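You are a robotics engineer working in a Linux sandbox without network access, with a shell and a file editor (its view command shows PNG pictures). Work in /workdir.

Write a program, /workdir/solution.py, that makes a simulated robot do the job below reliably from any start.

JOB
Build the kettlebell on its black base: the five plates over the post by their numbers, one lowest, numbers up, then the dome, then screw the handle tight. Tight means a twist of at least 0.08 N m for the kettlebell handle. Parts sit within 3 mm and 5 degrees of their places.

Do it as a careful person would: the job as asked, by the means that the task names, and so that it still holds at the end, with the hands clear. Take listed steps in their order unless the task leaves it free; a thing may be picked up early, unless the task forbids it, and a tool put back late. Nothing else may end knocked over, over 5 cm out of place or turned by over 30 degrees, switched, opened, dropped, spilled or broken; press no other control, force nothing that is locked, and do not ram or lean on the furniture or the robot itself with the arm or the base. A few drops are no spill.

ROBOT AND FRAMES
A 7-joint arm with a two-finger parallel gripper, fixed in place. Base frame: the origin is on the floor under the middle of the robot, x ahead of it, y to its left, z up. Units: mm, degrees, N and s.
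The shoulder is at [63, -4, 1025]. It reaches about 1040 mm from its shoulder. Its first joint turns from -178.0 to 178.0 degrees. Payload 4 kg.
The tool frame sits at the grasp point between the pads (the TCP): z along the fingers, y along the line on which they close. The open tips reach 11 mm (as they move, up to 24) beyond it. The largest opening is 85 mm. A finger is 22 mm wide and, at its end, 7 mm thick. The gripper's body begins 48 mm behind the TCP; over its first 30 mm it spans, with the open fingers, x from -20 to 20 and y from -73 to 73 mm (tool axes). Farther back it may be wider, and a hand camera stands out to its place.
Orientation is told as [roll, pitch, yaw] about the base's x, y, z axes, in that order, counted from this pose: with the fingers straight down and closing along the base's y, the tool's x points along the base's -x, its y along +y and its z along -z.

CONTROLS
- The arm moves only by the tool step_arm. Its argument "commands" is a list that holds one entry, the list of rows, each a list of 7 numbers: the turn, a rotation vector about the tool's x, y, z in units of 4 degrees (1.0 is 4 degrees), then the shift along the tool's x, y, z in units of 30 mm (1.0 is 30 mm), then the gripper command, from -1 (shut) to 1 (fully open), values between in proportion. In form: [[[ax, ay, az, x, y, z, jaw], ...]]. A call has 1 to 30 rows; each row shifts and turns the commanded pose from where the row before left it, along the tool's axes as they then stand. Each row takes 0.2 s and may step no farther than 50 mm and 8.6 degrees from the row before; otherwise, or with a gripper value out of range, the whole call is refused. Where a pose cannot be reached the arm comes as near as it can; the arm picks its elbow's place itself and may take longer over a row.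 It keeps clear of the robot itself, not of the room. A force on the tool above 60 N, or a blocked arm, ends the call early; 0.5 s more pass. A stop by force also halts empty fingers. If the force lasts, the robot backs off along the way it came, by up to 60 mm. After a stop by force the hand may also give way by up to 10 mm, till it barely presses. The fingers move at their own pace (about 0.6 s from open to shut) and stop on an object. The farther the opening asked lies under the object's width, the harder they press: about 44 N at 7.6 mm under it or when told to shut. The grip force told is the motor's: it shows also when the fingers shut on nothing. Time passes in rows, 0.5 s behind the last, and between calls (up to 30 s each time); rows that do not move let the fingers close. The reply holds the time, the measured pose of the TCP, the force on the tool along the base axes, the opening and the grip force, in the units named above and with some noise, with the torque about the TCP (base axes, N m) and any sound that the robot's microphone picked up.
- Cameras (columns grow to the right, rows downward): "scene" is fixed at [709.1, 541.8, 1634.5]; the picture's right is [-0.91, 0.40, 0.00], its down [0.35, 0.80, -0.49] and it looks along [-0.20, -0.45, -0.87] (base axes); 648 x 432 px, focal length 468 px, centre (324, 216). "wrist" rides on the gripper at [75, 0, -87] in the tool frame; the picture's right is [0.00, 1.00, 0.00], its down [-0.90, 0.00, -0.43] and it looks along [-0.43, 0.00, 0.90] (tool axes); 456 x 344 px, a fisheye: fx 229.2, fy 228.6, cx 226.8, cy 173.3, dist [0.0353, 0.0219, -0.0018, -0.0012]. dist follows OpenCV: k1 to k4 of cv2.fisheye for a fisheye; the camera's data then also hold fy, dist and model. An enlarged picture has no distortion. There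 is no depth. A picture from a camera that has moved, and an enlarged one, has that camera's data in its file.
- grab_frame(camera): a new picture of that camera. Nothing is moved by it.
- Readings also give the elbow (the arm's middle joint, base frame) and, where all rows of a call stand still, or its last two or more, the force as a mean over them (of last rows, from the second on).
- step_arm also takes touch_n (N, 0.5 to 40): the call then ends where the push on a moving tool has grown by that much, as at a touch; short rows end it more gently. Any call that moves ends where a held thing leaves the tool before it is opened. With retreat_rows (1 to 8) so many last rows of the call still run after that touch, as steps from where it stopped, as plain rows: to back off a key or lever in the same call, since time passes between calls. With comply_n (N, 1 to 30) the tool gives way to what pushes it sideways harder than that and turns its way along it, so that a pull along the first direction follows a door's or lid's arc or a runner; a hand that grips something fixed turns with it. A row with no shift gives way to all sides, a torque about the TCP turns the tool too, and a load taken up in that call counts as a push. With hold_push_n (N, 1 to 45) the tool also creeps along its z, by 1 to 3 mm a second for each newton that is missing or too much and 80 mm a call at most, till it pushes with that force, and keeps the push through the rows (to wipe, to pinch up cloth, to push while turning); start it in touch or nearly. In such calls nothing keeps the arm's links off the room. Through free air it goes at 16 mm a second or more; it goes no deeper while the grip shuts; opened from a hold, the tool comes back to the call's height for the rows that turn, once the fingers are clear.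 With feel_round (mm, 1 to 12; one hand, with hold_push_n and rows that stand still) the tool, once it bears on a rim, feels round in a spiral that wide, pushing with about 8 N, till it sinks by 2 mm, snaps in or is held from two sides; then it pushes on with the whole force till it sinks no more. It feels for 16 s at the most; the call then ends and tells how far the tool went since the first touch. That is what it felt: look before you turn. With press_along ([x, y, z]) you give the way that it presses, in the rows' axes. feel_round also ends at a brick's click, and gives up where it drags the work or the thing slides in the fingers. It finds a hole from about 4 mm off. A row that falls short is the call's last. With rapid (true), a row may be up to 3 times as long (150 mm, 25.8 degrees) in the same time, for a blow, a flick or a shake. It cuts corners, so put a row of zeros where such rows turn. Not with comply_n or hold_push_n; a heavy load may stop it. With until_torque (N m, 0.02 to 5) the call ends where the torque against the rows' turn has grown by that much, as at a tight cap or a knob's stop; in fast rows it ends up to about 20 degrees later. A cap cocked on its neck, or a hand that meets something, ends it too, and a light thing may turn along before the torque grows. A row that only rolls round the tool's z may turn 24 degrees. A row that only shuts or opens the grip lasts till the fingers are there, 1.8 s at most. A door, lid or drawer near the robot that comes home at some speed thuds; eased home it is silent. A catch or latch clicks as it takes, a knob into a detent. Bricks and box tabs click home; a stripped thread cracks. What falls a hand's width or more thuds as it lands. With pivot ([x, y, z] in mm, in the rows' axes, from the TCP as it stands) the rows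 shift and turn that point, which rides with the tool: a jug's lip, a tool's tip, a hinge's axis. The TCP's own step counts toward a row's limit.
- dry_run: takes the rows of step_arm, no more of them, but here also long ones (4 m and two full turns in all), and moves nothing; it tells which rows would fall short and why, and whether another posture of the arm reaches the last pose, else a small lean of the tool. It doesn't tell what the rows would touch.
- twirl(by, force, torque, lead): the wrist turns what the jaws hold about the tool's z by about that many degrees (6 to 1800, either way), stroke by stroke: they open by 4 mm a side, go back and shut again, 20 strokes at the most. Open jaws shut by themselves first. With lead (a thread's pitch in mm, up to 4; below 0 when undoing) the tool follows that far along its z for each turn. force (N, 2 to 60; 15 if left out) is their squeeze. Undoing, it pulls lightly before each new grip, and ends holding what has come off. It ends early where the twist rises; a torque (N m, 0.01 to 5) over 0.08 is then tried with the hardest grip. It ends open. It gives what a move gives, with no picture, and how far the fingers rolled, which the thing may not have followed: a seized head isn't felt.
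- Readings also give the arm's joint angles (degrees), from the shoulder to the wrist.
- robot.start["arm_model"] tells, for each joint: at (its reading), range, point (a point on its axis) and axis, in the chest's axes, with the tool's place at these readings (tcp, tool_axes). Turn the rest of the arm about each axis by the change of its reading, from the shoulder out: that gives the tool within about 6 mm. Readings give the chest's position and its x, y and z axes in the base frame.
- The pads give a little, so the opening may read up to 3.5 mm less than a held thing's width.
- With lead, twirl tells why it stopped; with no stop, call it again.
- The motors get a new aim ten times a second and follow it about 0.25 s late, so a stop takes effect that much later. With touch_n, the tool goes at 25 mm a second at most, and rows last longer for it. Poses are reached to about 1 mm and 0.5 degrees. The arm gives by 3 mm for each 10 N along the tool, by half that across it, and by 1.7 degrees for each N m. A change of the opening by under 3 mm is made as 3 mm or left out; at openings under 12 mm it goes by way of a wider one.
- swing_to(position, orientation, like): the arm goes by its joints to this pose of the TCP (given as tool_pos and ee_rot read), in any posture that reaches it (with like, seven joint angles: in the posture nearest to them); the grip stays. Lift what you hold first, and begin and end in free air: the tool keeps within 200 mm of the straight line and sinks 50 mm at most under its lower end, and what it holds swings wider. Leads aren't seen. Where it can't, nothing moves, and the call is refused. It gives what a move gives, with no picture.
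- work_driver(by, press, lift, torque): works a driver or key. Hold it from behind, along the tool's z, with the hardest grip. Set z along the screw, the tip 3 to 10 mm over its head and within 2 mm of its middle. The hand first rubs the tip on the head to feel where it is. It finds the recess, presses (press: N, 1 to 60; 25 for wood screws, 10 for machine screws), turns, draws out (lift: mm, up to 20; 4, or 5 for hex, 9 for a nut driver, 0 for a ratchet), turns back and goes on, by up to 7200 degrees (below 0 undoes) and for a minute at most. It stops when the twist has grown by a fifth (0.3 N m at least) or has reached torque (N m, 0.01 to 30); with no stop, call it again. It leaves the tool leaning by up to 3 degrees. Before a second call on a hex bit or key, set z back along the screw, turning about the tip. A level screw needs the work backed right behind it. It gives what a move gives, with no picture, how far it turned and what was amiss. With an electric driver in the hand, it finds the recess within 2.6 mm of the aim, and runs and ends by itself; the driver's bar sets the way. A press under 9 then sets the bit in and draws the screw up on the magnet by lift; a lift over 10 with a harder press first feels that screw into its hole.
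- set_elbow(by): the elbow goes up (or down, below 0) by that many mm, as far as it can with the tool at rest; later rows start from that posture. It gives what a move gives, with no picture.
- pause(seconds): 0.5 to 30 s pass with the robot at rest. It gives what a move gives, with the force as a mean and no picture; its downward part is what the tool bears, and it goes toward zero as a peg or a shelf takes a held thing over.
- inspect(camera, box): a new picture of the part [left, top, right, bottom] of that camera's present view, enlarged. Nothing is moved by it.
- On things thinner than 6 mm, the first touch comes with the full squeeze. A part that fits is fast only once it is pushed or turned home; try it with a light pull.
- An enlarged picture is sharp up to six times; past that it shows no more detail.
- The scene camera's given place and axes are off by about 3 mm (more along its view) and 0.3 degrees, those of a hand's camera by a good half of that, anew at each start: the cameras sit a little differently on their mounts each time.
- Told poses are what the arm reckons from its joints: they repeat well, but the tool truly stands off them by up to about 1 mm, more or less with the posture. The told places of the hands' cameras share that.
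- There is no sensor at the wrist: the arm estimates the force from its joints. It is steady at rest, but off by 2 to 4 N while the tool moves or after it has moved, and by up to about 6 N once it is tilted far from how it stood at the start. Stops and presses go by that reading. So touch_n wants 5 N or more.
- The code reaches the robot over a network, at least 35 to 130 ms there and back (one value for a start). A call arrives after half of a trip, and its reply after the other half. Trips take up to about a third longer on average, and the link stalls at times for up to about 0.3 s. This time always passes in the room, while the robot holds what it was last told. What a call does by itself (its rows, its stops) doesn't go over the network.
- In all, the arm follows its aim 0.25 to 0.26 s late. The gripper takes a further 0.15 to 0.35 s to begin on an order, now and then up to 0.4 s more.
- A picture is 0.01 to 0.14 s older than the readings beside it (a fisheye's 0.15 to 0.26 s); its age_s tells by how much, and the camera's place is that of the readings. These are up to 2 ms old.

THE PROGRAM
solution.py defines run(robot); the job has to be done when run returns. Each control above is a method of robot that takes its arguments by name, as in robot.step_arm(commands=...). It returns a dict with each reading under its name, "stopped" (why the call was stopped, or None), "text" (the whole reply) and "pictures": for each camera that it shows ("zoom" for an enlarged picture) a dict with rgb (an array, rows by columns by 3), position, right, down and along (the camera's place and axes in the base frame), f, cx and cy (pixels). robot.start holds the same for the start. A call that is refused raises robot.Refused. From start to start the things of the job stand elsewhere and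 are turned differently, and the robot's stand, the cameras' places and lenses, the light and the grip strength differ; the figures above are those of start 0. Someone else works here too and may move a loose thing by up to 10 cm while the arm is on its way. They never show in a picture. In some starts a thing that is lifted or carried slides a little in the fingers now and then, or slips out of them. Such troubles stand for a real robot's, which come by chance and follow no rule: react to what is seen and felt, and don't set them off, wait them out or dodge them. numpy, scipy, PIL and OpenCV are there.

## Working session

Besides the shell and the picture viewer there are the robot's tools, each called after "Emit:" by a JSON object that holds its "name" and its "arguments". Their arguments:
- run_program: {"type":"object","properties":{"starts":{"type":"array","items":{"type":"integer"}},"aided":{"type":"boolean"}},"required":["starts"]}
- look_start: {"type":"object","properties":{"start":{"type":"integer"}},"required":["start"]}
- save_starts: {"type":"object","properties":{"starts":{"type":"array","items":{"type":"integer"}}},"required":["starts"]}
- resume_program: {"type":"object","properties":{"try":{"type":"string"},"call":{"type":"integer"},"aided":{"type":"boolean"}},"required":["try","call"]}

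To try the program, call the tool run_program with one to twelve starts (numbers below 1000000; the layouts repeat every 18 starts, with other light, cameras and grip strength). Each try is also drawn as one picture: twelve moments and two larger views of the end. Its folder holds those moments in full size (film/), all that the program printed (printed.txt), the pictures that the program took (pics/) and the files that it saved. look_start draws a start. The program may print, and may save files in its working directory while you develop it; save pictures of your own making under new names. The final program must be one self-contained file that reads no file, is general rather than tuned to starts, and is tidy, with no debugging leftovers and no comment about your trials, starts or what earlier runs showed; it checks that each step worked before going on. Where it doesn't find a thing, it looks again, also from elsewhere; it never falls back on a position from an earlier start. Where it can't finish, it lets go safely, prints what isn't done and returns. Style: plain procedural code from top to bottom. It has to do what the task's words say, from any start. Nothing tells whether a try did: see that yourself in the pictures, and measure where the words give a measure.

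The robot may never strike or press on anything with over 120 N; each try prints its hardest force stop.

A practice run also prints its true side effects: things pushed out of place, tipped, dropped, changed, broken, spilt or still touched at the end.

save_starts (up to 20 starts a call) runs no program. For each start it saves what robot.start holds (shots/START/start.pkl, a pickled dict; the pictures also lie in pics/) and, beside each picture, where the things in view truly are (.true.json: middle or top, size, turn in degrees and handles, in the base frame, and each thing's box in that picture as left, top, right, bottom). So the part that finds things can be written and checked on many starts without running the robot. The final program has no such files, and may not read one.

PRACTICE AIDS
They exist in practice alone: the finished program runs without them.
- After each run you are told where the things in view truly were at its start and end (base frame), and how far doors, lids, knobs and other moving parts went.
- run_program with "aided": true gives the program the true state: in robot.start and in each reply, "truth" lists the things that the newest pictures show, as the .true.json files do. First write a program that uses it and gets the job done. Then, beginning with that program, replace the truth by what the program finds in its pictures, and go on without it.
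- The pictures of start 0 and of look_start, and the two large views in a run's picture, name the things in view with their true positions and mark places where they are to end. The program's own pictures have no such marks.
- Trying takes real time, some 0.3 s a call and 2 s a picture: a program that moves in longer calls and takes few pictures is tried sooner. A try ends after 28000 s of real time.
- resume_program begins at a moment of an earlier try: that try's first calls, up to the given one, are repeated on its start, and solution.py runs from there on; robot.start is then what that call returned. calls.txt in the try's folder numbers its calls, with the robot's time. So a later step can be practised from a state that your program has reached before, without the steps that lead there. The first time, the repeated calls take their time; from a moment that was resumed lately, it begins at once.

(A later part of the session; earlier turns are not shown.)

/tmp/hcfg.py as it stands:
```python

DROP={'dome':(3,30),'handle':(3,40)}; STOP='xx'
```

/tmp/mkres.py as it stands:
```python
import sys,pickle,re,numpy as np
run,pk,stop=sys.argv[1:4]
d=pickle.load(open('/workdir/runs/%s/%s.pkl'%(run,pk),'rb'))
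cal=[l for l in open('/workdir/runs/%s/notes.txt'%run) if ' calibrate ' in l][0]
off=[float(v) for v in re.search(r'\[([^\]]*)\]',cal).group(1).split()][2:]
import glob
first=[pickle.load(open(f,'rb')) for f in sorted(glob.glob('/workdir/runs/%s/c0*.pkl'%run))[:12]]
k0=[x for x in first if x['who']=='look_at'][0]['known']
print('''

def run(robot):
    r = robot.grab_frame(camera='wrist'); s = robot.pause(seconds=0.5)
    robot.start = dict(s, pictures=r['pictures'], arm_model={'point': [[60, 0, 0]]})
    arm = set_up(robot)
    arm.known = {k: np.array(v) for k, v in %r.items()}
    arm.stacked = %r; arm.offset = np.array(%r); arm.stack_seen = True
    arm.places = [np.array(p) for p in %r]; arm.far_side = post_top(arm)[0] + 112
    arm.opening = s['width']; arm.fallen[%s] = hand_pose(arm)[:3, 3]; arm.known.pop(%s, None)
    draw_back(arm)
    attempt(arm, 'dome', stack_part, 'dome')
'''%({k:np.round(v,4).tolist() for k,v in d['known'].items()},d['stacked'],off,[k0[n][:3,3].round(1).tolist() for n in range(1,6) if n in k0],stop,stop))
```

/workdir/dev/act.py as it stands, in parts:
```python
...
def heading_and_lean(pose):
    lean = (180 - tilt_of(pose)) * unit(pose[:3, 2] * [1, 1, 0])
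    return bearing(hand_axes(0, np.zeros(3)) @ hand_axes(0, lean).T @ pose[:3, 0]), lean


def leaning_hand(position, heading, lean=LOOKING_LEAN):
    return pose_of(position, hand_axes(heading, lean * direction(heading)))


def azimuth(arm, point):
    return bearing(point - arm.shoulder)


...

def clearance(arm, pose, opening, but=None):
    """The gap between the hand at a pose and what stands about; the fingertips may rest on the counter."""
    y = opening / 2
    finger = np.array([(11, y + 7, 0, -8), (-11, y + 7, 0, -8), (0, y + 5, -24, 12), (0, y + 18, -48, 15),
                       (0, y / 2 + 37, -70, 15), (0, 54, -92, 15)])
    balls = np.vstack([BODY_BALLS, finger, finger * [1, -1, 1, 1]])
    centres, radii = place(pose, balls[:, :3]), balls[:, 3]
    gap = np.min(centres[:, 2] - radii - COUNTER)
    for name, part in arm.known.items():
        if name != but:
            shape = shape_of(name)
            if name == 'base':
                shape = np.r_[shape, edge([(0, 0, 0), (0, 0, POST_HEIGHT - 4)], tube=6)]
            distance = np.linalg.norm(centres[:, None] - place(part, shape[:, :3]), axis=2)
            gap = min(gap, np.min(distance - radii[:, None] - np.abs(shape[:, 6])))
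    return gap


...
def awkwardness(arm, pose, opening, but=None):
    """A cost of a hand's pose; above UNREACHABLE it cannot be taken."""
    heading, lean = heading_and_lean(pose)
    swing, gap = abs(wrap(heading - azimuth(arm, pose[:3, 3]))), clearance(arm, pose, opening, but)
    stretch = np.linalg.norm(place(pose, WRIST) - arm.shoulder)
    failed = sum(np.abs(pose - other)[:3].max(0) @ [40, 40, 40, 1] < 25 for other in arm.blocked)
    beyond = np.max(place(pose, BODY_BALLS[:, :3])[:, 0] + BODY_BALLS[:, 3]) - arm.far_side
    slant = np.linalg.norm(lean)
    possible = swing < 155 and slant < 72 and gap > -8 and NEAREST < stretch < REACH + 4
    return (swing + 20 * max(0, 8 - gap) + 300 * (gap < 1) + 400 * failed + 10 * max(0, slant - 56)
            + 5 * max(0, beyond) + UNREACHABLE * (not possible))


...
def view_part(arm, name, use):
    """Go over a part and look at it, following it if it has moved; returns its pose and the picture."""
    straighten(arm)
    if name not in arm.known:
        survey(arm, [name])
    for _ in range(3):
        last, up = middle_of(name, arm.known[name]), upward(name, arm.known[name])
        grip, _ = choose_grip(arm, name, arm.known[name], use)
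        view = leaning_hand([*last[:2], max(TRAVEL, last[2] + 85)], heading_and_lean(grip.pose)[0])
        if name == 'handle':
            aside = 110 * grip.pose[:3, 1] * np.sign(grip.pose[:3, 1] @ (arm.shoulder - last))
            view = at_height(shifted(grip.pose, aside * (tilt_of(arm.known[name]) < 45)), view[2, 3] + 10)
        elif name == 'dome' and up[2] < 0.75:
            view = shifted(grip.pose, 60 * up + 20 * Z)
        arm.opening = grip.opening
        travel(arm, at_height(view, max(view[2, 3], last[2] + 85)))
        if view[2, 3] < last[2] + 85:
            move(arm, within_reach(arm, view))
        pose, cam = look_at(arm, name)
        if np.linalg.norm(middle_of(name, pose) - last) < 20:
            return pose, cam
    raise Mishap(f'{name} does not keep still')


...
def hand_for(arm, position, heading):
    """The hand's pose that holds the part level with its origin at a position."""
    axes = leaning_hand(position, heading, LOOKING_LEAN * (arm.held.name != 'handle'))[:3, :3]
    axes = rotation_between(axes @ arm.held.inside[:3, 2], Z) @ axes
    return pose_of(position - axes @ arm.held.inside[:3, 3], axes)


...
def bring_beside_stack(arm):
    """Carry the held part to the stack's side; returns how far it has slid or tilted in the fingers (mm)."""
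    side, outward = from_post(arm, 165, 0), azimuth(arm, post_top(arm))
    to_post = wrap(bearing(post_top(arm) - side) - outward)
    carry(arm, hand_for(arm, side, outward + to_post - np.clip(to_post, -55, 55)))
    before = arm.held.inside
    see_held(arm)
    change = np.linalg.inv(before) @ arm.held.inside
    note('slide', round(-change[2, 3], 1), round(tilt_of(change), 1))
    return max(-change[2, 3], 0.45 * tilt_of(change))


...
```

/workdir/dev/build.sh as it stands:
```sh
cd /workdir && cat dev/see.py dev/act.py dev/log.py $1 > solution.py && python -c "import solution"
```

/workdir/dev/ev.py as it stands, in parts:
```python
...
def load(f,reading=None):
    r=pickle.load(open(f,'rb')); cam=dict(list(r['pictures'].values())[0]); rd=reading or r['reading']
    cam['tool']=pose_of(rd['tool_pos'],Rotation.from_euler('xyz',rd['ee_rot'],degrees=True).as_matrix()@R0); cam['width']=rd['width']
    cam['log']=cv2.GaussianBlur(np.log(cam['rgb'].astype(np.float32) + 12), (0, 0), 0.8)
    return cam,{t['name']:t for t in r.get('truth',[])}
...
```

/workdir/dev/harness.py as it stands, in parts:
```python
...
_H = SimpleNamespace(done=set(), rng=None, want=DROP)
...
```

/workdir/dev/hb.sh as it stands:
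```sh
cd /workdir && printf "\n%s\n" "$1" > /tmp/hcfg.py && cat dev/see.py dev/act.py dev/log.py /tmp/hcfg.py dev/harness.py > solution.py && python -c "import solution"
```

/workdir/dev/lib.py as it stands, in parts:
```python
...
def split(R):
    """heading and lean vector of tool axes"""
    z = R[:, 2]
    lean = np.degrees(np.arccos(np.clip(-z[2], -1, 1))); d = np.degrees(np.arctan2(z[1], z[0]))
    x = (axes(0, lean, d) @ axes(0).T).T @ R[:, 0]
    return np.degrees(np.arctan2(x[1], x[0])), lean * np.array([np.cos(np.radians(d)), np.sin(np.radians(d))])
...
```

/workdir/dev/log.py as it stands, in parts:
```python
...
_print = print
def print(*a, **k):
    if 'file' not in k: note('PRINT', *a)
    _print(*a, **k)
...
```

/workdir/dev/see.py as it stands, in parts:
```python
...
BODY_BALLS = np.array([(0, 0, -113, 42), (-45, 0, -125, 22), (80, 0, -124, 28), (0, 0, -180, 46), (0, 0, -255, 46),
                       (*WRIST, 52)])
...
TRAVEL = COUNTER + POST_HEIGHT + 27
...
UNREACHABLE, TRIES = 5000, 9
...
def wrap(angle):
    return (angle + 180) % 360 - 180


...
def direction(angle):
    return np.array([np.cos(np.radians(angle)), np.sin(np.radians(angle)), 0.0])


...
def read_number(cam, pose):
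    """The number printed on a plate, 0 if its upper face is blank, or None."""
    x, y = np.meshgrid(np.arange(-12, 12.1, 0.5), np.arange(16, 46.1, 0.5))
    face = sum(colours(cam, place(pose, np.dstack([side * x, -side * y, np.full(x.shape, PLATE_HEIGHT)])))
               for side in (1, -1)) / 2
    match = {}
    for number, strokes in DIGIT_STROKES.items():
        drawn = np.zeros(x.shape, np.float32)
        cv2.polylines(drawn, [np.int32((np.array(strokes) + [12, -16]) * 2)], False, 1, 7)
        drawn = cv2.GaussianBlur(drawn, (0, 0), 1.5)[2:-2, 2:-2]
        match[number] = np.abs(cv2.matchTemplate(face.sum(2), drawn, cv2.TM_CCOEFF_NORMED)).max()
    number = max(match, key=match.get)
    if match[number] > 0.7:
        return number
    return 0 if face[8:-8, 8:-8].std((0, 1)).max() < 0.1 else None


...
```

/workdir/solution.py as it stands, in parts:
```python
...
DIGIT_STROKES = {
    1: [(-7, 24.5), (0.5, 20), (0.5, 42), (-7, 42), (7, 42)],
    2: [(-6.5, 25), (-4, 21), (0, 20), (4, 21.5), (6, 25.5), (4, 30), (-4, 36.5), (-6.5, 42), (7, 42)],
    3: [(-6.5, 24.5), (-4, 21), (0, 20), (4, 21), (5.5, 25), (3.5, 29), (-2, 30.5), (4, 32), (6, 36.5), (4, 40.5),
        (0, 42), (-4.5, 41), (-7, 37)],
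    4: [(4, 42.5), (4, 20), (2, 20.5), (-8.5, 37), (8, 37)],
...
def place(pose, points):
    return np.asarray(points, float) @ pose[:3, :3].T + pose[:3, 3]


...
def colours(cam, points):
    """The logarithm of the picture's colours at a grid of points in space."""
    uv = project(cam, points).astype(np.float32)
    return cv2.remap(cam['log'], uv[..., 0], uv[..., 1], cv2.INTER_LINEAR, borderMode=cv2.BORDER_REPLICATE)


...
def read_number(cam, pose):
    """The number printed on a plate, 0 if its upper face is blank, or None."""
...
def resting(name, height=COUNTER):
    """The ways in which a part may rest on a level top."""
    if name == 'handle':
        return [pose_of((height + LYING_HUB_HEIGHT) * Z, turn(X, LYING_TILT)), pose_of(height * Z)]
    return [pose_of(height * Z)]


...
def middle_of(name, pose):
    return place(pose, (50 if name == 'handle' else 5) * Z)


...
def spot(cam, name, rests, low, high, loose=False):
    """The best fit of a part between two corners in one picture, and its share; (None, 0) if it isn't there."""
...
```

```bash
cd /workdir; cat > /tmp/num.py <<'E'
import sys,glob,pickle,numpy as np,cv2,collections
sys.path.insert(0,'/workdir')
import solution as S
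from multiprocessing import Pool
col={1:'red',2:'orange',3:'yellow',4:'green',5:'blue'}
def one(r):
    out=[]
    N=open(r+'/notes.txt').read().split('\n')
    for l in N:
        w=l.split()
        if len(w)>4 and w[2]=='choice' and w[3].isdigit():
            n=int(w[3]); k=int(w[1][1:])
            d=pickle.load(open(r+'/c%03d.pkl'%k,'rb')); cam=d['cam']
            cam['log']=cv2.GaussianBlur(np.log(cam['rgb'].astype(np.float32)+12),(0,0),0.8)
            last=S.middle_of(n,d['known'][n])
            pose,share=S.spot(cam,n,S.resting(n),last[:2]-25,last[:2]+25)
            if pose is None: continue
            x,y=np.meshgrid(np.arange(-12,12.1,0.5),np.arange(16,46.1,0.5))
            face=sum(S.colours(cam,S.place(pose,np.dstack([s*x,-s*y,np.full(x.shape,10.)]))) for s in (1,-1))/2
            m={}
            for number,strokes in S.DIGIT_STROKES.items():
                drawn=np.zeros(x.shape,np.float32)
                cv2.polylines(drawn,[np.int32((np.array(strokes)+[12,-16])*2)],False,1,7)
                drawn=cv2.GaussianBlur(drawn,(0,0),1.5)[2:-2,2:-2]
                m[number]=np.abs(cv2.matchTemplate(face.sum(2),drawn,cv2.TM_CCOEFF_NORMED)).max()
            t=d['truth'].get(col[n]+' weight plate',{})
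            out.append((r.split('/')[-1],k,n,t.get('tilt'),round(float(m[n]),2),round(float(max(m.values())),2),round(float(face[8:-8,8:-8].std((0,1)).max()),3),S.read_number(cam,pose)))
    return out
rs=[r for p in sys.argv[1:] for r in sorted(glob.glob('/workdir/runs/'+p)) if glob.glob(r+'/notes.txt')]
with Pool(4) as p: R=sum(p.map(one,rs),[])
up=[r for r in R if r[3] is not None and r[3]<30]; dn=[r for r in R if r[3] is not None and r[3]>150]
print(len(up),'up; not read right:',[r for r in up if r[7]!=r[2]])
print('lowest match',sorted(up,key=lambda r:r[4])[:5]); print('lowest std',sorted(up,key=lambda r:r[6])[:5])
print('down',dn)
E
timeout 550 python /tmp/num.py '02*' '03*' '04[0-2]*' 2>&1 | tail -20
```

```text
388 up; not read right: [('037_start103', 45, 5, 0, 0.09, 0.47, 0.407, None)]
lowest match [('037_start103', 45, 5, 0, 0.09, 0.47, 0.407, None), ('022_start72', 32, 5, 0, 0.92, 0.92, 0.558, 5), ('022_start78', 28, 3, 0, 0.92, 0.92, 0.624, 3), ('023_start89', 20, 3, 0, 0.92, 0.92, 0.628, 3), ('038_start117', 20, 3, 0, 0.92, 0.92, 0.717, 3)]
lowest std [('022_start37', 26, 4, 0, 0.97, 0.97, 0.404, 4), ('037_start103', 45, 5, 0, 0.09, 0.47, 0.407, None), ('041_start130', 36, 4, 0, 0.97, 0.97, 0.422, 4), ('040_start118', 11, 1, 0, 0.96, 0.96, 0.423, 1), ('040_start127', 29, 4, 0, 0.97, 0.97, 0.425, 4)]
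down [('042_start145', 21, 1, 180, 0.14, 0.14, 0.031, 0)]
```

```bash
cd /workdir; cat runs/044_start210/printed.txt; awk '$2>230 && $2<330' runs/044_start210/calls.txt | tr '\n' ';' | cut -c1-3500; ls runs/044_start210/film; grep -l "blocked" runs/*/printed.txt
```

```text
stack plate 2: 2 is not under the fingers
stack plate 5: the part slipped out of the fingers
stack plate 5: stopped in row 3: the arm was blocked (forearm on something outside); the commanded pose is now the measured one
The kettlebell is built.
144 230.4 s step_arm;145 231.4 s step_arm;146 232.4 s step_arm;147 234.9 s step_arm;148 235.0 s inspect;149 235.1 s inspect;150 236.3 s inspect;151 249.6 s inspect;152 262.8 s step_arm;153 264.1 s step_arm;154 265.5 s step_arm;155 266.5 s step_arm;156 266.6 s inspect;157 269.3 s step_arm;158 270.9 s step_arm;159 271.0 s inspect;160 272.1 s step_arm;161 273.1 s step_arm;162 274.1 s step_arm;163 275.1 s step_arm;164 277.0 s step_arm;165 278.4 s step_arm;166 280.6 s step_arm;167 286.1 s step_arm;168 286.1 s inspect;169 286.4 s inspect;170 287.2 s inspect;171 289.1 s step_arm;172 290.7 s step_arm;173 291.8 s step_arm;174 291.9 s inspect;175 293.0 s step_arm;176 297.5 s step_arm;177 298.5 s step_arm;178 299.7 s step_arm;179 301.3 s step_arm;180 301.4 s inspect;181 303.4 s step_arm;182 303.6 s inspect;183 305.3 s step_arm;184 305.4 s inspect;185 306.6 s step_arm;186 309.3 s step_arm;187 310.3 s step_arm;188 311.7 s step_arm;189 313.3 s step_arm;190 316.0 s step_arm;191 316.2 s inspect;192 316.5 s inspect;193 318.9 s step_arm;194 320.8 s step_arm;195 321.8 s step_arm;196 322.8 s step_arm;197 322.9 s inspect;198 324.0 s step_arm;199 325.0 s step_arm;200 326.0 s step_arm;201 327.0 s step_arm;
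00_0s.png
01_37s.png
02_64s.png
03_93s.png
04_121s.png
05_158s.png
06_208s.png
07_263s.png
08_326s.png
09_403s.png
10_535s.png
11_653s.png
runs/013_start36/printed.txt
runs/013_start46/printed.txt
runs/029_start83/printed.txt
runs/044_start210/printed.txt
```

View /workdir/runs/044_start210/film.png

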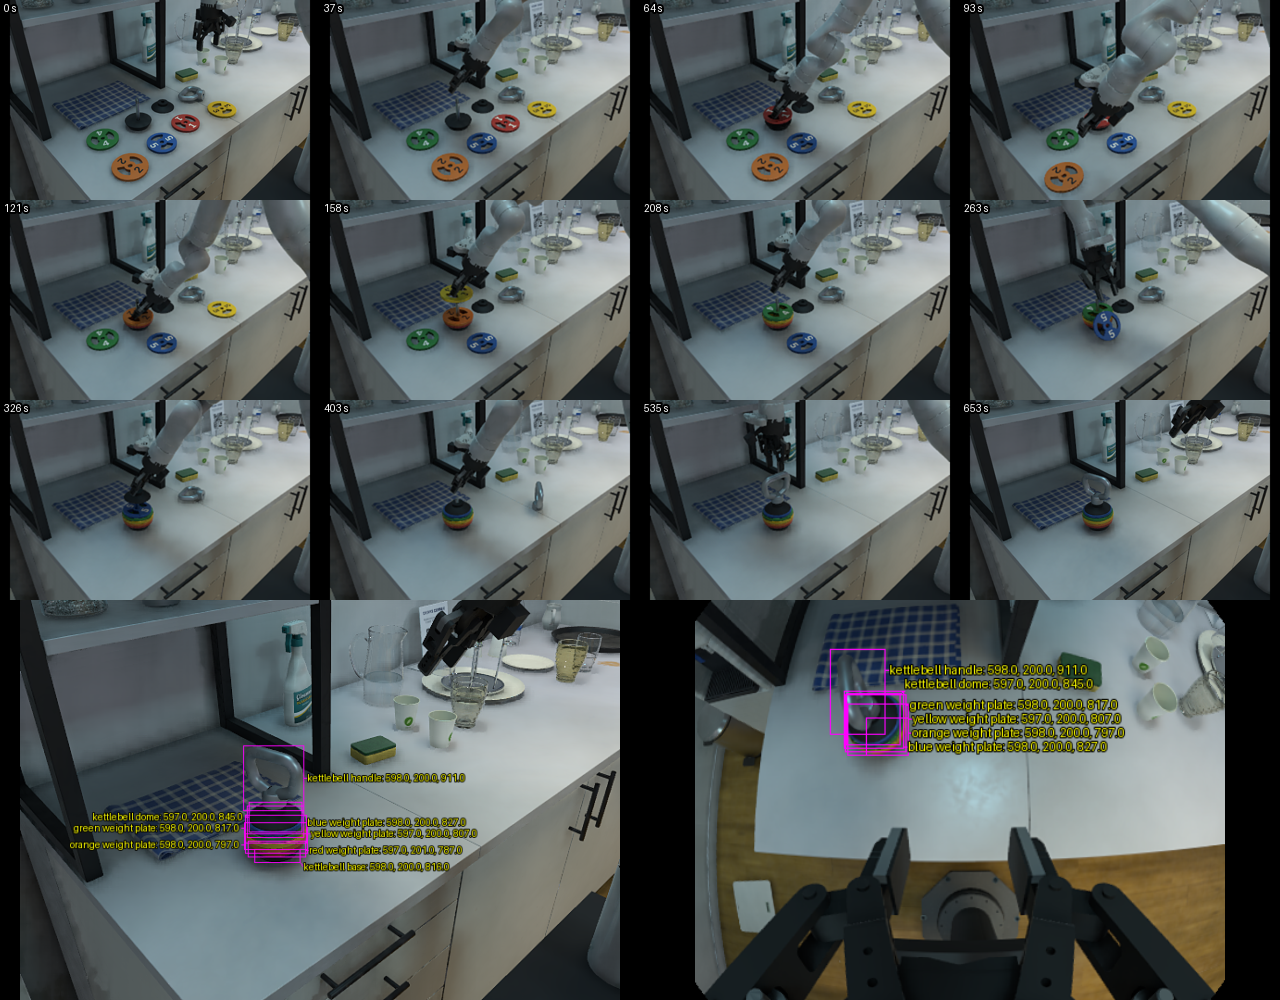

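```bash
cd /workdir; cp solution.py /workdir/dev/final_v1.py; cat > /tmp/res.py <<'E'


def run(robot):
    s = robot.start
    _print({k: s[k] for k in ('tool_pos', 'ee_rot', 'joint angles', 'elbow', 'force', 'stopped')})
    r = robot.grab_frame(camera='scene')
    for t in r.get('truth', []):
        if 'blue' in t['name'] or 'rack' in t['name']: _print(t)
    robot.grab_frame(camera='wrist')
E
sh dev/build.sh /tmp/res.py; grep -h blocked runs/029_start83/printed.txt runs/013*/printed.txt; python - <<'E'
import pickle,glob
f=glob.glob('/workdir/shots/*/start.pkl')[0]
d=pickle.load(open(f,'rb'))
import pprint; pprint.pprint(d['arm_model'],width=160)
E
```

```text
dome: stopped in row 7: the arm was blocked (forearm on something outside); the commanded pose is now the measured one
drawing back: stopped in row 3: the arm was blocked (forearm on something outside); the commanded pose is now the measured one
drawing back: stopped in row 4: the arm was blocked; the commanded pose is now the measured one
dome: stopped in row 2: the arm was blocked; the commanded pose is now the measured one
dome: stopped in row 2: the arm was blocked (forearm on something outside); the commanded pose is now the measured one
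drawing back: stopped in row 4: the arm was blocked; the commanded pose is now the measured one
drawing back: stopped in row 4: the arm was blocked; the commanded pose is now the measured one
{'at': [4.07, 12.16, 19.84, 86.41, -4.09, 82.0, -164.0],
 'axis': [[0.0, 0.0, 1.0],
          [-0.0711, 0.9975, 0.0],
          [-0.2101, -0.015, -0.9776],
          [0.2641, 0.9619, -0.0715],
          [-0.9526, 0.2717, 0.1366],
          [0.2742, 0.9617, -0.0008],
          [-0.0022, 0.0015, 1.0]],
 'point': [[60.0, 0.0, -128.4],
           [60.4, -5.4, 0.0],
           [105.0, -8.6, 205.7],
           [150.9, 0.7, 410.9],
           [351.2, -49.8, 381.9],
           [452.1, -78.4, 367.5],
           [452.5, -78.5, 200.0]],
 'range': [[-175.0, 175.0], [-126.0, 126.0], [-175.0, 175.0], [2.0, 145.0], [-175.0, 175.0], [-117.0, 117.0], [-175.0, 175.0]],
 'slides': [False, False, False, False, False, False, False],
 'tcp': [452.9, -78.7, 58.0],
 'tool_axes': [[-1.0, -0.0016, -0.0022], [-0.0016, 1.0, -0.0015], [0.0022, -0.0015, -1.0]]}
```

Emit:
{"name": "resume_program", "arguments": {"try": "044_start210", "call": 153, "aided": true}}

```text
start 210: the program ran to its end; ended at 264 s after 2 calls; force stops 0; side effects: none; picture: runs/045_start210/film.png
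truly, at the start (base frame, mm): kettlebell base middle [598.0, 200.0, 816.0], turned -88.0 degrees; red weight plate middle [484.0, 73.0, 765.0], turned -86.0 degrees; orange weight plate middle [445.0, 354.0, 765.0], turned 103.0 degrees; yellow weight plate middle [450.0, -100.0, 765.0], turned 173.0 degrees; green weight plate middle [610.0, 344.0, 765.0], turned 76.0 degrees; blue weight plate middle [460.0, 211.0, 765.0], turned 173.0 degrees; kettlebell dome middle [625.0, 54.0, 773.0], turned 174.0 degrees; kettlebell handle middle [601.0, -93.0, 776.0], turned 108.0 degrees; sponge middle [740.0, -210.0, 776.0]; used paper cup middle [670.0, -380.0, 799.0], turned -70.0 degrees
truly, at the end (base frame, mm): kettlebell base middle [598.0, 200.0, 816.0], turned -88.0 degrees; red weight plate middle [598.0, 200.0, 787.0], turned -70.0 degrees; orange weight plate middle [598.0, 200.0, 797.0], turned 111.0 degrees; yellow weight plate middle [598.0, 200.0, 807.0], turned -70.0 degrees; green weight plate middle [599.0, 200.0, 817.0], turned 109.0 degrees; blue weight plate middle [526.0, 218.0, 802.0], turned 86.0 degrees; kettlebell dome middle [625.0, 54.0, 773.0], turned 174.0 degrees; kettlebell handle middle [601.0, -93.0, 776.0], turned 108.0 degrees; top left drawer unit drawer middle [589.0, 200.0, 648.0], slid to 0.0 (shut 0.0, open 455.0); tea towel middle [821.0, 213.0, 763.0], its own corners [[707.0, 46.0, 761.0], [711.0, 47.0, 763.0], [710.0, 54.0, 764.0], [710.0, 59.0, 766.0]], 26% lying open; kitchen timer middle [842.0, 232.0, 1177.0], turned -90.0 degrees; second left drawer unit drawer middle [589.0, 200.0, 519.0], slid to 0.0 (shut 0.0, open 455.0)
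truly, parts that move: top left drawer unit drawer slides from 0 (shut) to 455 (open) mm: 0 at the start, 0 to 0 on the way, 0 at the end; second left drawer unit drawer slides from 0 (shut) to 455 (open) mm: 0 at the start, 0 to 0 on the way, 0 at the end; third left drawer unit drawer slides from 0 (shut) to 455 (open) mm: 0 at the start, 0 to 0 on the way, 0 at the end
{'tool_pos': [537.6, 218.0, 919.6], 'ee_rot': [-0.3, 32.0, -3.5], 'joint angles': [9.6, 63.0, -30.6, 38.7, 10.2, 110.1, 146.3], 'elbow': [429.0, 55.9, 1218.1], 'force': [-1.9, 1.9, 1.0], 'stopped': 'stopped in row 3: the arm was blocked (forearm on something outside); the commanded pose is now the measured one'}
{'name': 'blue weight plate', 'centre': [526.0, 218.0, 802.0], 'size': [100.0, 98.0, 10.0], 'yaw': 86.0, 'tilt': 53, 'foot_top_z': [758.0, 847.0]}
```

```bash
cd /workdir; cat /tmp/g1.py; cp dev/act.py dev/act_v7.py; python - <<'E'
s=open('dev/act.py').read()
def rep(a,b):
    global s
    assert s.count(a)==1,(s.count(a),a)
    s=s.replace(a,b)
rep('''def clearance(arm, pose, opening, but=None):''','''def overreach(arm, pose):
    """How far each ball of the hand's body, the wrist last, stands out beyond the far side of the work."""
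    return place(pose, BODY_BALLS[:, :3])[:, 0] + BODY_BALLS[:, 3] - arm.far_side


def roomy_heading(arm, point, heading):
    """The heading for a leaning hand over a point, turned outward till its wrist keeps off the furniture behind."""
    outward = azimuth(arm, point)
    for eased in outward + np.linspace(wrap(heading - outward), 0, 19):
        if overreach(arm, leaning_hand(point, eased))[-1] < 0:
            break
    return eased


def clearance(arm, pose, opening, but=None):''')
rep('''    beyond = np.max(place(pose, BODY_BALLS[:, :3])[:, 0] + BODY_BALLS[:, 3]) - arm.far_side
    slant = np.linalg.norm(lean)
''','''    beyond, slant = overreach(arm, pose), np.linalg.norm(lean)
''')
rep('''+ 5 * max(0, beyond) + UNREACHABLE''','''+ 5 * max(0, beyond.max()) + 700 * (beyond[-1] > 5) + UNREACHABLE''')
rep('''        view = leaning_hand([*last[:2], max(TRAVEL, last[2] + 85)], heading_and_lean(grip.pose)[0])
''','''        heading = roomy_heading(arm, last, heading_and_lean(grip.pose)[0])
        view = leaning_hand([*last[:2], max(TRAVEL, last[2] + 85)], heading)
''')
rep('''hand_for(arm, side, outward + to_post - np.clip(to_post, -55, 55))''','''hand_for(arm, side, roomy_heading(arm, side, outward + to_post - np.clip(to_post, -55, 55)))''')
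open('dev/act.py','w').write(s)
s=open('dev/see.py').read()
rep("std((0, 1)).max() < 0.1 else","std((0, 1)).max() < 0.2 else")
open('dev/see.py','w').write(s)
E
sh dev/build.sh
```

```text
import sys,glob; sys.path.insert(0,'/workdir/dev'); sys.path.insert(0,'/workdir')
from ev import tpose,lc,tname
import pickle, json
import solution as S, numpy as np
from types import SimpleNamespace
for k in range(18):
    f=glob.glob('/workdir/shots/%d/pics/*scene*.true.json'%k)[0]; t=json.load(open(f)); t=t['things'] if isinstance(t,dict) and 'things' in t else t
    if k==0: print(type(t), str(t)[:300])
    d={'truth':{x['name']:x for x in t}}
    known={n:tpose(d,n) for n in (1,2,3,4,5,'base','dome','handle') if tname(n) in d['truth']}
    arm=SimpleNamespace(shoulder=np.array([60,0,1025.]),known=known,far=1e9,blocked=[],stacked=[],places=[known[n][:3,3].copy() for n in range(1,6) if n in known])
    arm.far_side=max(S.middle_of(n,p)[0]+(112 if n=='base' else 52) for n,p in known.items()); out=[round(arm.far_side),round(known['base'][0,3]),np.round(S.middle_of('handle',known['handle'])[:2]),round(S.tilt_of(known['handle']))]
    for n in (1,2,3,4,5,'dome','handle'):
        if n not in known: out.append('?'); continue
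        p=S.levelled(n,known[n]); g,i=S.choose_grip(arm,n,p,'shift' if n=='handle' else 'stack')
        out.append('%s:%s%d c%d g%d'%(n,g.use[:2],i,S.awkwardness(arm,g.pose,g.opening,n),S.clearance(arm,g.pose,g.opening,n)))
        if n!='handle': arm.stacked.append(n); S.move_stack_to(arm,known['base'][:3,3])
    print(k,*out,np.round(S.free_place(arm,'handle')))
```

```bash
cd /workdir; python /tmp/g1.py | tail -18 > /tmp/new.txt; cp dev/final_v1.py solution.py; python /tmp/g1.py | tail -18 > /tmp/old.txt; sh dev/build.sh; diff /tmp/old.txt /tmp/new.txt && echo same; awk 'length>120' dev/act.py | grep -v "note("; cat dev/harness.py
```

```text
same


# DEV: let go of each part once near the post
_move = move
_H = SimpleNamespace(done=set(), rng=None, want=DROP)
def move(arm, goal, step=40.0, **options):
    h = arm.held
    if h and h.name in _H.want and h.name not in _H.done and h.use in ('stack', 'screw') and 'base' in arm.known:
        here, post = hand_pose(arm), post_top(arm)
        if np.linalg.norm((goal[:3, 3] - post)[:2]) < 20 and np.linalg.norm((here[:3, 3] - post)[:2]) > 60:
            if _H.rng is None: _H.rng = np.random.default_rng(int(arm.lens['rgb'].sum()) % 100003)
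            _H.done.add(h.name)
            w = _H.want[h.name]
            back = unit((here[:3, 3] - goal[:3, 3]) * [1, 1, 0])
            if w == 'window':
                d, back = 30, (goal @ h.inside)[:3, 0] * _H.rng.choice([-1, 1])
            else:
                d = _H.rng.uniform(*w)
            _move(arm, within_reach(arm, shifted(goal, d * back)), step)
            lost = middle_of(h.name, held_pose(arm))
            set_opening(arm, h.opening + 6)
            _move(arm, within_reach(arm, shifted(hand_pose(arm), 40 * Z)), 20)
            r = arm.robot.pause(seconds=1)
            r = arm.robot.grab_frame(camera='scene')
            tn = {1: 'red', 2: 'orange', 3: 'yellow', 4: 'green', 5: 'blue'}[h.name] + ' weight plate' if h.name in PLATE_RADIUS else 'kettlebell ' + h.name
            t = {t['name']: t for t in r.get('truth') or []}.get(tn)
            note('DROP', h.name, 'd', round(d), t and (np.round(np.array(t['centre']) - [*post[:2], COUNTER]).tolist(), 'tilt', t['tilt'], 'yaw', t['yaw']))
            arm.fallen[h.name] = lost
            raise Mishap('dropped')
    return _move(arm, goal, step, **options)
_attempt = attempt
def attempt(arm, task, step, *a):
    if task.startswith(STOP): return False
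    ok = _attempt(arm, task, step, *a)
    if not ok: note('FAILED', task)
    return ok
TRIES = 7
```

Emit:
{"name": "run_program", "arguments": {"starts": [210], "aided": true}}

```text
start 210: the program ran to its end; ended at 606 s after 331 calls; force stops 0; side effects: none; picture: runs/046_start210/film.png
truly, at the start (base frame, mm): kettlebell base middle [598.0, 200.0, 816.0], turned -88.0 degrees; red weight plate middle [484.0, 73.0, 765.0], turned -86.0 degrees; orange weight plate middle [445.0, 354.0, 765.0], turned 103.0 degrees; yellow weight plate middle [450.0, -100.0, 765.0], turned 173.0 degrees; green weight plate middle [610.0, 344.0, 765.0], turned 76.0 degrees; blue weight plate middle [460.0, 211.0, 765.0], turned 173.0 degrees; kettlebell dome middle [625.0, 54.0, 773.0], turned 174.0 degrees; kettlebell handle middle [601.0, -93.0, 776.0], turned 108.0 degrees; sponge middle [740.0, -210.0, 776.0]; used paper cup middle [670.0, -380.0, 799.0], turned -70.0 degrees
truly, at the end (base frame, mm): kettlebell base middle [598.0, 200.0, 816.0], turned -89.0 degrees; red weight plate middle [598.0, 200.0, 787.0], turned -71.0 degrees; orange weight plate middle [598.0, 200.0, 797.0], turned 109.0 degrees; yellow weight plate middle [598.0, 200.0, 807.0], turned -76.0 degrees; green weight plate middle [597.0, 201.0, 817.0], turned 110.0 degrees; blue weight plate middle [598.0, 200.0, 827.0], turned 110.0 degrees; kettlebell dome middle [597.0, 200.0, 845.0], turned -171.0 degrees; kettlebell handle middle [598.0, 200.0, 911.0], turned -164.0 degrees
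truly, parts that move: top left drawer unit drawer slides from 0 (shut) to 455 (open) mm: 0 at the start, 0 to 0 on the way, 0 at the end; second left drawer unit drawer slides from 0 (shut) to 455 (open) mm: 0 at the start, 0 to 0 on the way, 0 at the end; third left drawer unit drawer slides from 0 (shut) to 455 (open) mm: 0 at the start, 0 to 0 on the way, 0 at the end; spray bottle trigger turns from 0 (shut) to 20 (open) degrees: -0 at the start, -0 to -0 on the way, -0 at the end
stack plate 3: the part slipped out of the fingers
drawing back: it found no way there; nothing moved
start the handle on its thread: the part slipped out of the fingers
The kettlebell is built.
```

```bash
cd /workdir; grep -n "choice 5" runs/046_start210/notes.txt; k=$(grep "choice 5" runs/046_start210/notes.txt | head -1 | awk '{print substr($2,2)}'); python /tmp/mkres.py 046_start210 $(printf c%03d $k) 5 | sed -e "s/attempt(arm, 'dome', stack_part, 'dome')/attempt(arm, 'five', stack_part, 5)/" > /tmp/res.py; tail -5 /tmp/res.py | cut -c1-200; sh dev/build.sh /tmp/res.py; awk '$1>=140 && $1<=147' runs/044_start210/calls.txt; grep -B8 -A3 "no way" runs/046_start210/notes.txt | cut -c1-130; t=$(grep "no way" runs/046_start210/notes.txt | awk '{print $1}'); awk -v t=$t '$1>t-8 && $1<t+15' runs/046_start210/moves.txt | sed -e 's/step_arm//' -e 's/T \[[^]]*\]//' | cut -c1-200
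```

```text
84:215.5 #36 choice 5 10 stack 55 8.2
    arm.places = [np.array(p) for p in [[484.9, 73.5, 760.3], [445.3, 354.4, 759.4], [451.4, -98.6, 759.8], [610.9, 344.8, 759.9], [461.4, 211.7, 759.9]]]; arm.far_side = post_top(arm)[0] + 112
    arm.opening = s['width']; arm.fallen[5] = hand_pose(arm)[:3, 3]; arm.known.pop(5, None)
    draw_back(arm)
    attempt(arm, 'five', stack_part, 5)

140 226.3 s inspect
141 226.6 s inspect
142 228.5 s step_arm
143 229.2 s step_arm
144 230.4 s step_arm
145 231.4 s step_arm
146 232.4 s step_arm
147 234.9 s step_arm
121.9 #21 grip 3 34.0 34.0 [0.3 0.  0.8]
129.2 #22 held 3 0.97 [ 1.8 -1.7 -1. ] [-1.  -3.1 -0.1]
129.2 #22 slide -1.8 3.3
129.2 #23 look 2 25 0.81 (array([597.3, 200.1, 796.7]), 0)
134.7 #24 held 3 0.94 [-0.1 -0.1  0.4] [ 0.6 -0.6  0.2]
134.7 #24 tip 0.92
134.7 #24 aim [597.5 201.  873. ] [ 0.3  0.2 13.3] 0.7
137.4 #24 PRINT stack plate 3: the part slipped out of the fingers
143.1 #24 PRINT drawing back: it found no way there; nothing moved
154.8 #26 search 3 0.38 [622. 216. 765.]
154.8 #28 lead 3 [598. 201. 807.] True 0.79 (array([597.5, 201. , 806.7]), 1)
178.9 #29 look 3 25 0.92 (array([597.7, 199.9, 806.8]), 0)
136.0  2 {} [591.4, 196.2, 902.3] [-0.7, 36.0, -160.0] F [-2.3, -1.3, -7.0]  w 34.0 36.9 [27.9, 26.9, 11.1, 115.3, 109.2, -6.3, -110.7] None ('SLID', [0.0, -0.8, -1.2], 4) []
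137.4  25 {'touch_n': 6} [591.8, 196.6, 898.5] [-0.7, 36.3, -160.0] F [0.0, 0.4, 1.9]  w 0.0 26.3 [23.0, 27.3, 4.4, 115.5, 105.8, -3.1, -106.2] stopped in row 4: the force on the tool changed by as mu
138.8  2 {} [591.2, 195.7, 895.5] [-0.4, 35.9, -159.8] F [0.0, 1.4, 0.8]  w 12.0 0.0 [24.4, 27.7, 6.3, 115.5, 106.3, -3.7, -107.0] None  []
140.2  4 {} [591.1, 196.3, 918.2] [-0.4, 35.9, -159.8] F [-1.4, -0.8, 1.5]  w 12.0 0.0 [36.2, 25.8, 22.0, 114.5, 115.1, -11.5, -117.8] None  []
141.2  2 {} [591.1, 196.0, 919.0] [-0.4, 35.9, -159.8] F [-0.3, -0.1, -0.3]  w 12.0 0.1 [36.5, 25.7, 22.5, 114.4, 115.4, -11.7, -118.2] None  []
143.1  6 {} [535.1, 174.9, 1038.6] [-0.5, 35.9, -159.8] F [0.0, -0.1, 0.2]  w 12.0 0.1 [71.3, 9.5, 59.7, 113.7, 153.5, -27.7, -154.3] None  []
144.6  2 {} [535.2, 174.9, 1038.6] [-0.4, 35.9, -159.8] F [0.0, 0.0, 0.2]  w 23.9 0.1 [71.3, 9.5, 59.7, 113.7, 153.5, -27.7, -154.3] None  []
152.8 swing_to 0 {'position': [387.81185692263665, 50.0, 1129.505106211598], 'orientation': [1.2722218725854067e-14, 31.999999999999, 180.0], 'like': [8.674892161692341, 0, 0, 100, 0, 50, 0]} [387.9, 
153.8  2 {} [388.0, 49.7, 1129.1] [-0.1, 32.2, -180.0] F [0.8, 0.5, 0.5]  w 23.9 0.0 [10.8, -19.8, -3.4, 115.1, 7.9, 53.5, -17.2] None  []
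154.8  2 {} [388.1, 49.7, 1129.2] [0.4, 31.9, -179.8] F [-1.0, -0.6, 0.1]  w 23.9 0.1 [10.7, -19.5, -3.7, 114.8, 8.2, 54.0, -17.4] None  []
```

Emit:
{"name": "resume_program", "arguments": {"try": "044_start210", "call": 146, "aided": true}}

```text
start 210: the program ran to its end; ended at 299 s after 33 calls; force stops 0; side effects: none; picture: runs/047_start210/film.png
truly, at the start (base frame, mm): kettlebell base middle [598.0, 200.0, 816.0], turned -88.0 degrees; red weight plate middle [484.0, 73.0, 765.0], turned -86.0 degrees; orange weight plate middle [445.0, 354.0, 765.0], turned 103.0 degrees; yellow weight plate middle [450.0, -100.0, 765.0], turned 173.0 degrees; green weight plate middle [610.0, 344.0, 765.0], turned 76.0 degrees; blue weight plate middle [460.0, 211.0, 765.0], turned 173.0 degrees; kettlebell dome middle [625.0, 54.0, 773.0], turned 174.0 degrees; kettlebell handle middle [601.0, -93.0, 776.0], turned 108.0 degrees; sponge middle [740.0, -210.0, 776.0]; used paper cup middle [670.0, -380.0, 799.0], turned -70.0 degrees
truly, at the end (base frame, mm): kettlebell base middle [598.0, 200.0, 816.0], turned -88.0 degrees; red weight plate middle [598.0, 200.0, 787.0], turned -70.0 degrees; orange weight plate middle [598.0, 200.0, 797.0], turned 111.0 degrees; yellow weight plate middle [598.0, 200.0, 807.0], turned -70.0 degrees; green weight plate middle [599.0, 200.0, 817.0], turned 109.0 degrees; blue weight plate middle [599.0, 200.0, 827.0], turned -70.0 degrees; kettlebell dome middle [625.0, 54.0, 773.0], turned 174.0 degrees; kettlebell handle middle [601.0, -93.0, 776.0], turned 108.0 degrees; top left drawer unit drawer middle [589.0, 200.0, 648.0], slid to 0.0 (shut 0.0, open 455.0); tea towel middle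 [821.0, 213.0, 763.0], its own corners [[707.0, 46.0, 761.0], [711.0, 47.0, 763.0], [710.0, 54.0, 764.0], [710.0, 59.0, 766.0]], 26% lying open; kitchen timer middle [842.0, 232.0, 1177.0], turned -90.0 degrees; second left drawer unit drawer middle [589.0, 200.0, 519.0], slid to 0.0 (shut 0.0, open 455.0)
truly, parts that move: top left drawer unit drawer slides from 0 (shut) to 455 (open) mm: 0 at the start, 0 to 0 on the way, 0 at the end; second left drawer unit drawer slides from 0 (shut) to 455 (open) mm: 0 at the start, 0 to 0 on the way, 0 at the end; third left drawer unit drawer slides from 0 (shut) to 455 (open) mm: 0 at the start, 0 to 0 on the way, 0 at the end
```

```bash
cd /workdir; python - <<'E'
s=open('dev/harness.py').read()
s=s.replace("            else:\n                d = _H.rng.uniform(*w)","            elif w == 'far':\n                d, back = _H.rng.uniform(35, 75), direction(_H.rng.uniform(-50, 50))\n            else:\n                d = _H.rng.uniform(*w)")
open('dev/harness.py','w').write(s)
E
sh dev/hb.sh "DROP={2:'far',4:'far','dome':'far'}; STOP='start'"
```

```text
(no output)
```

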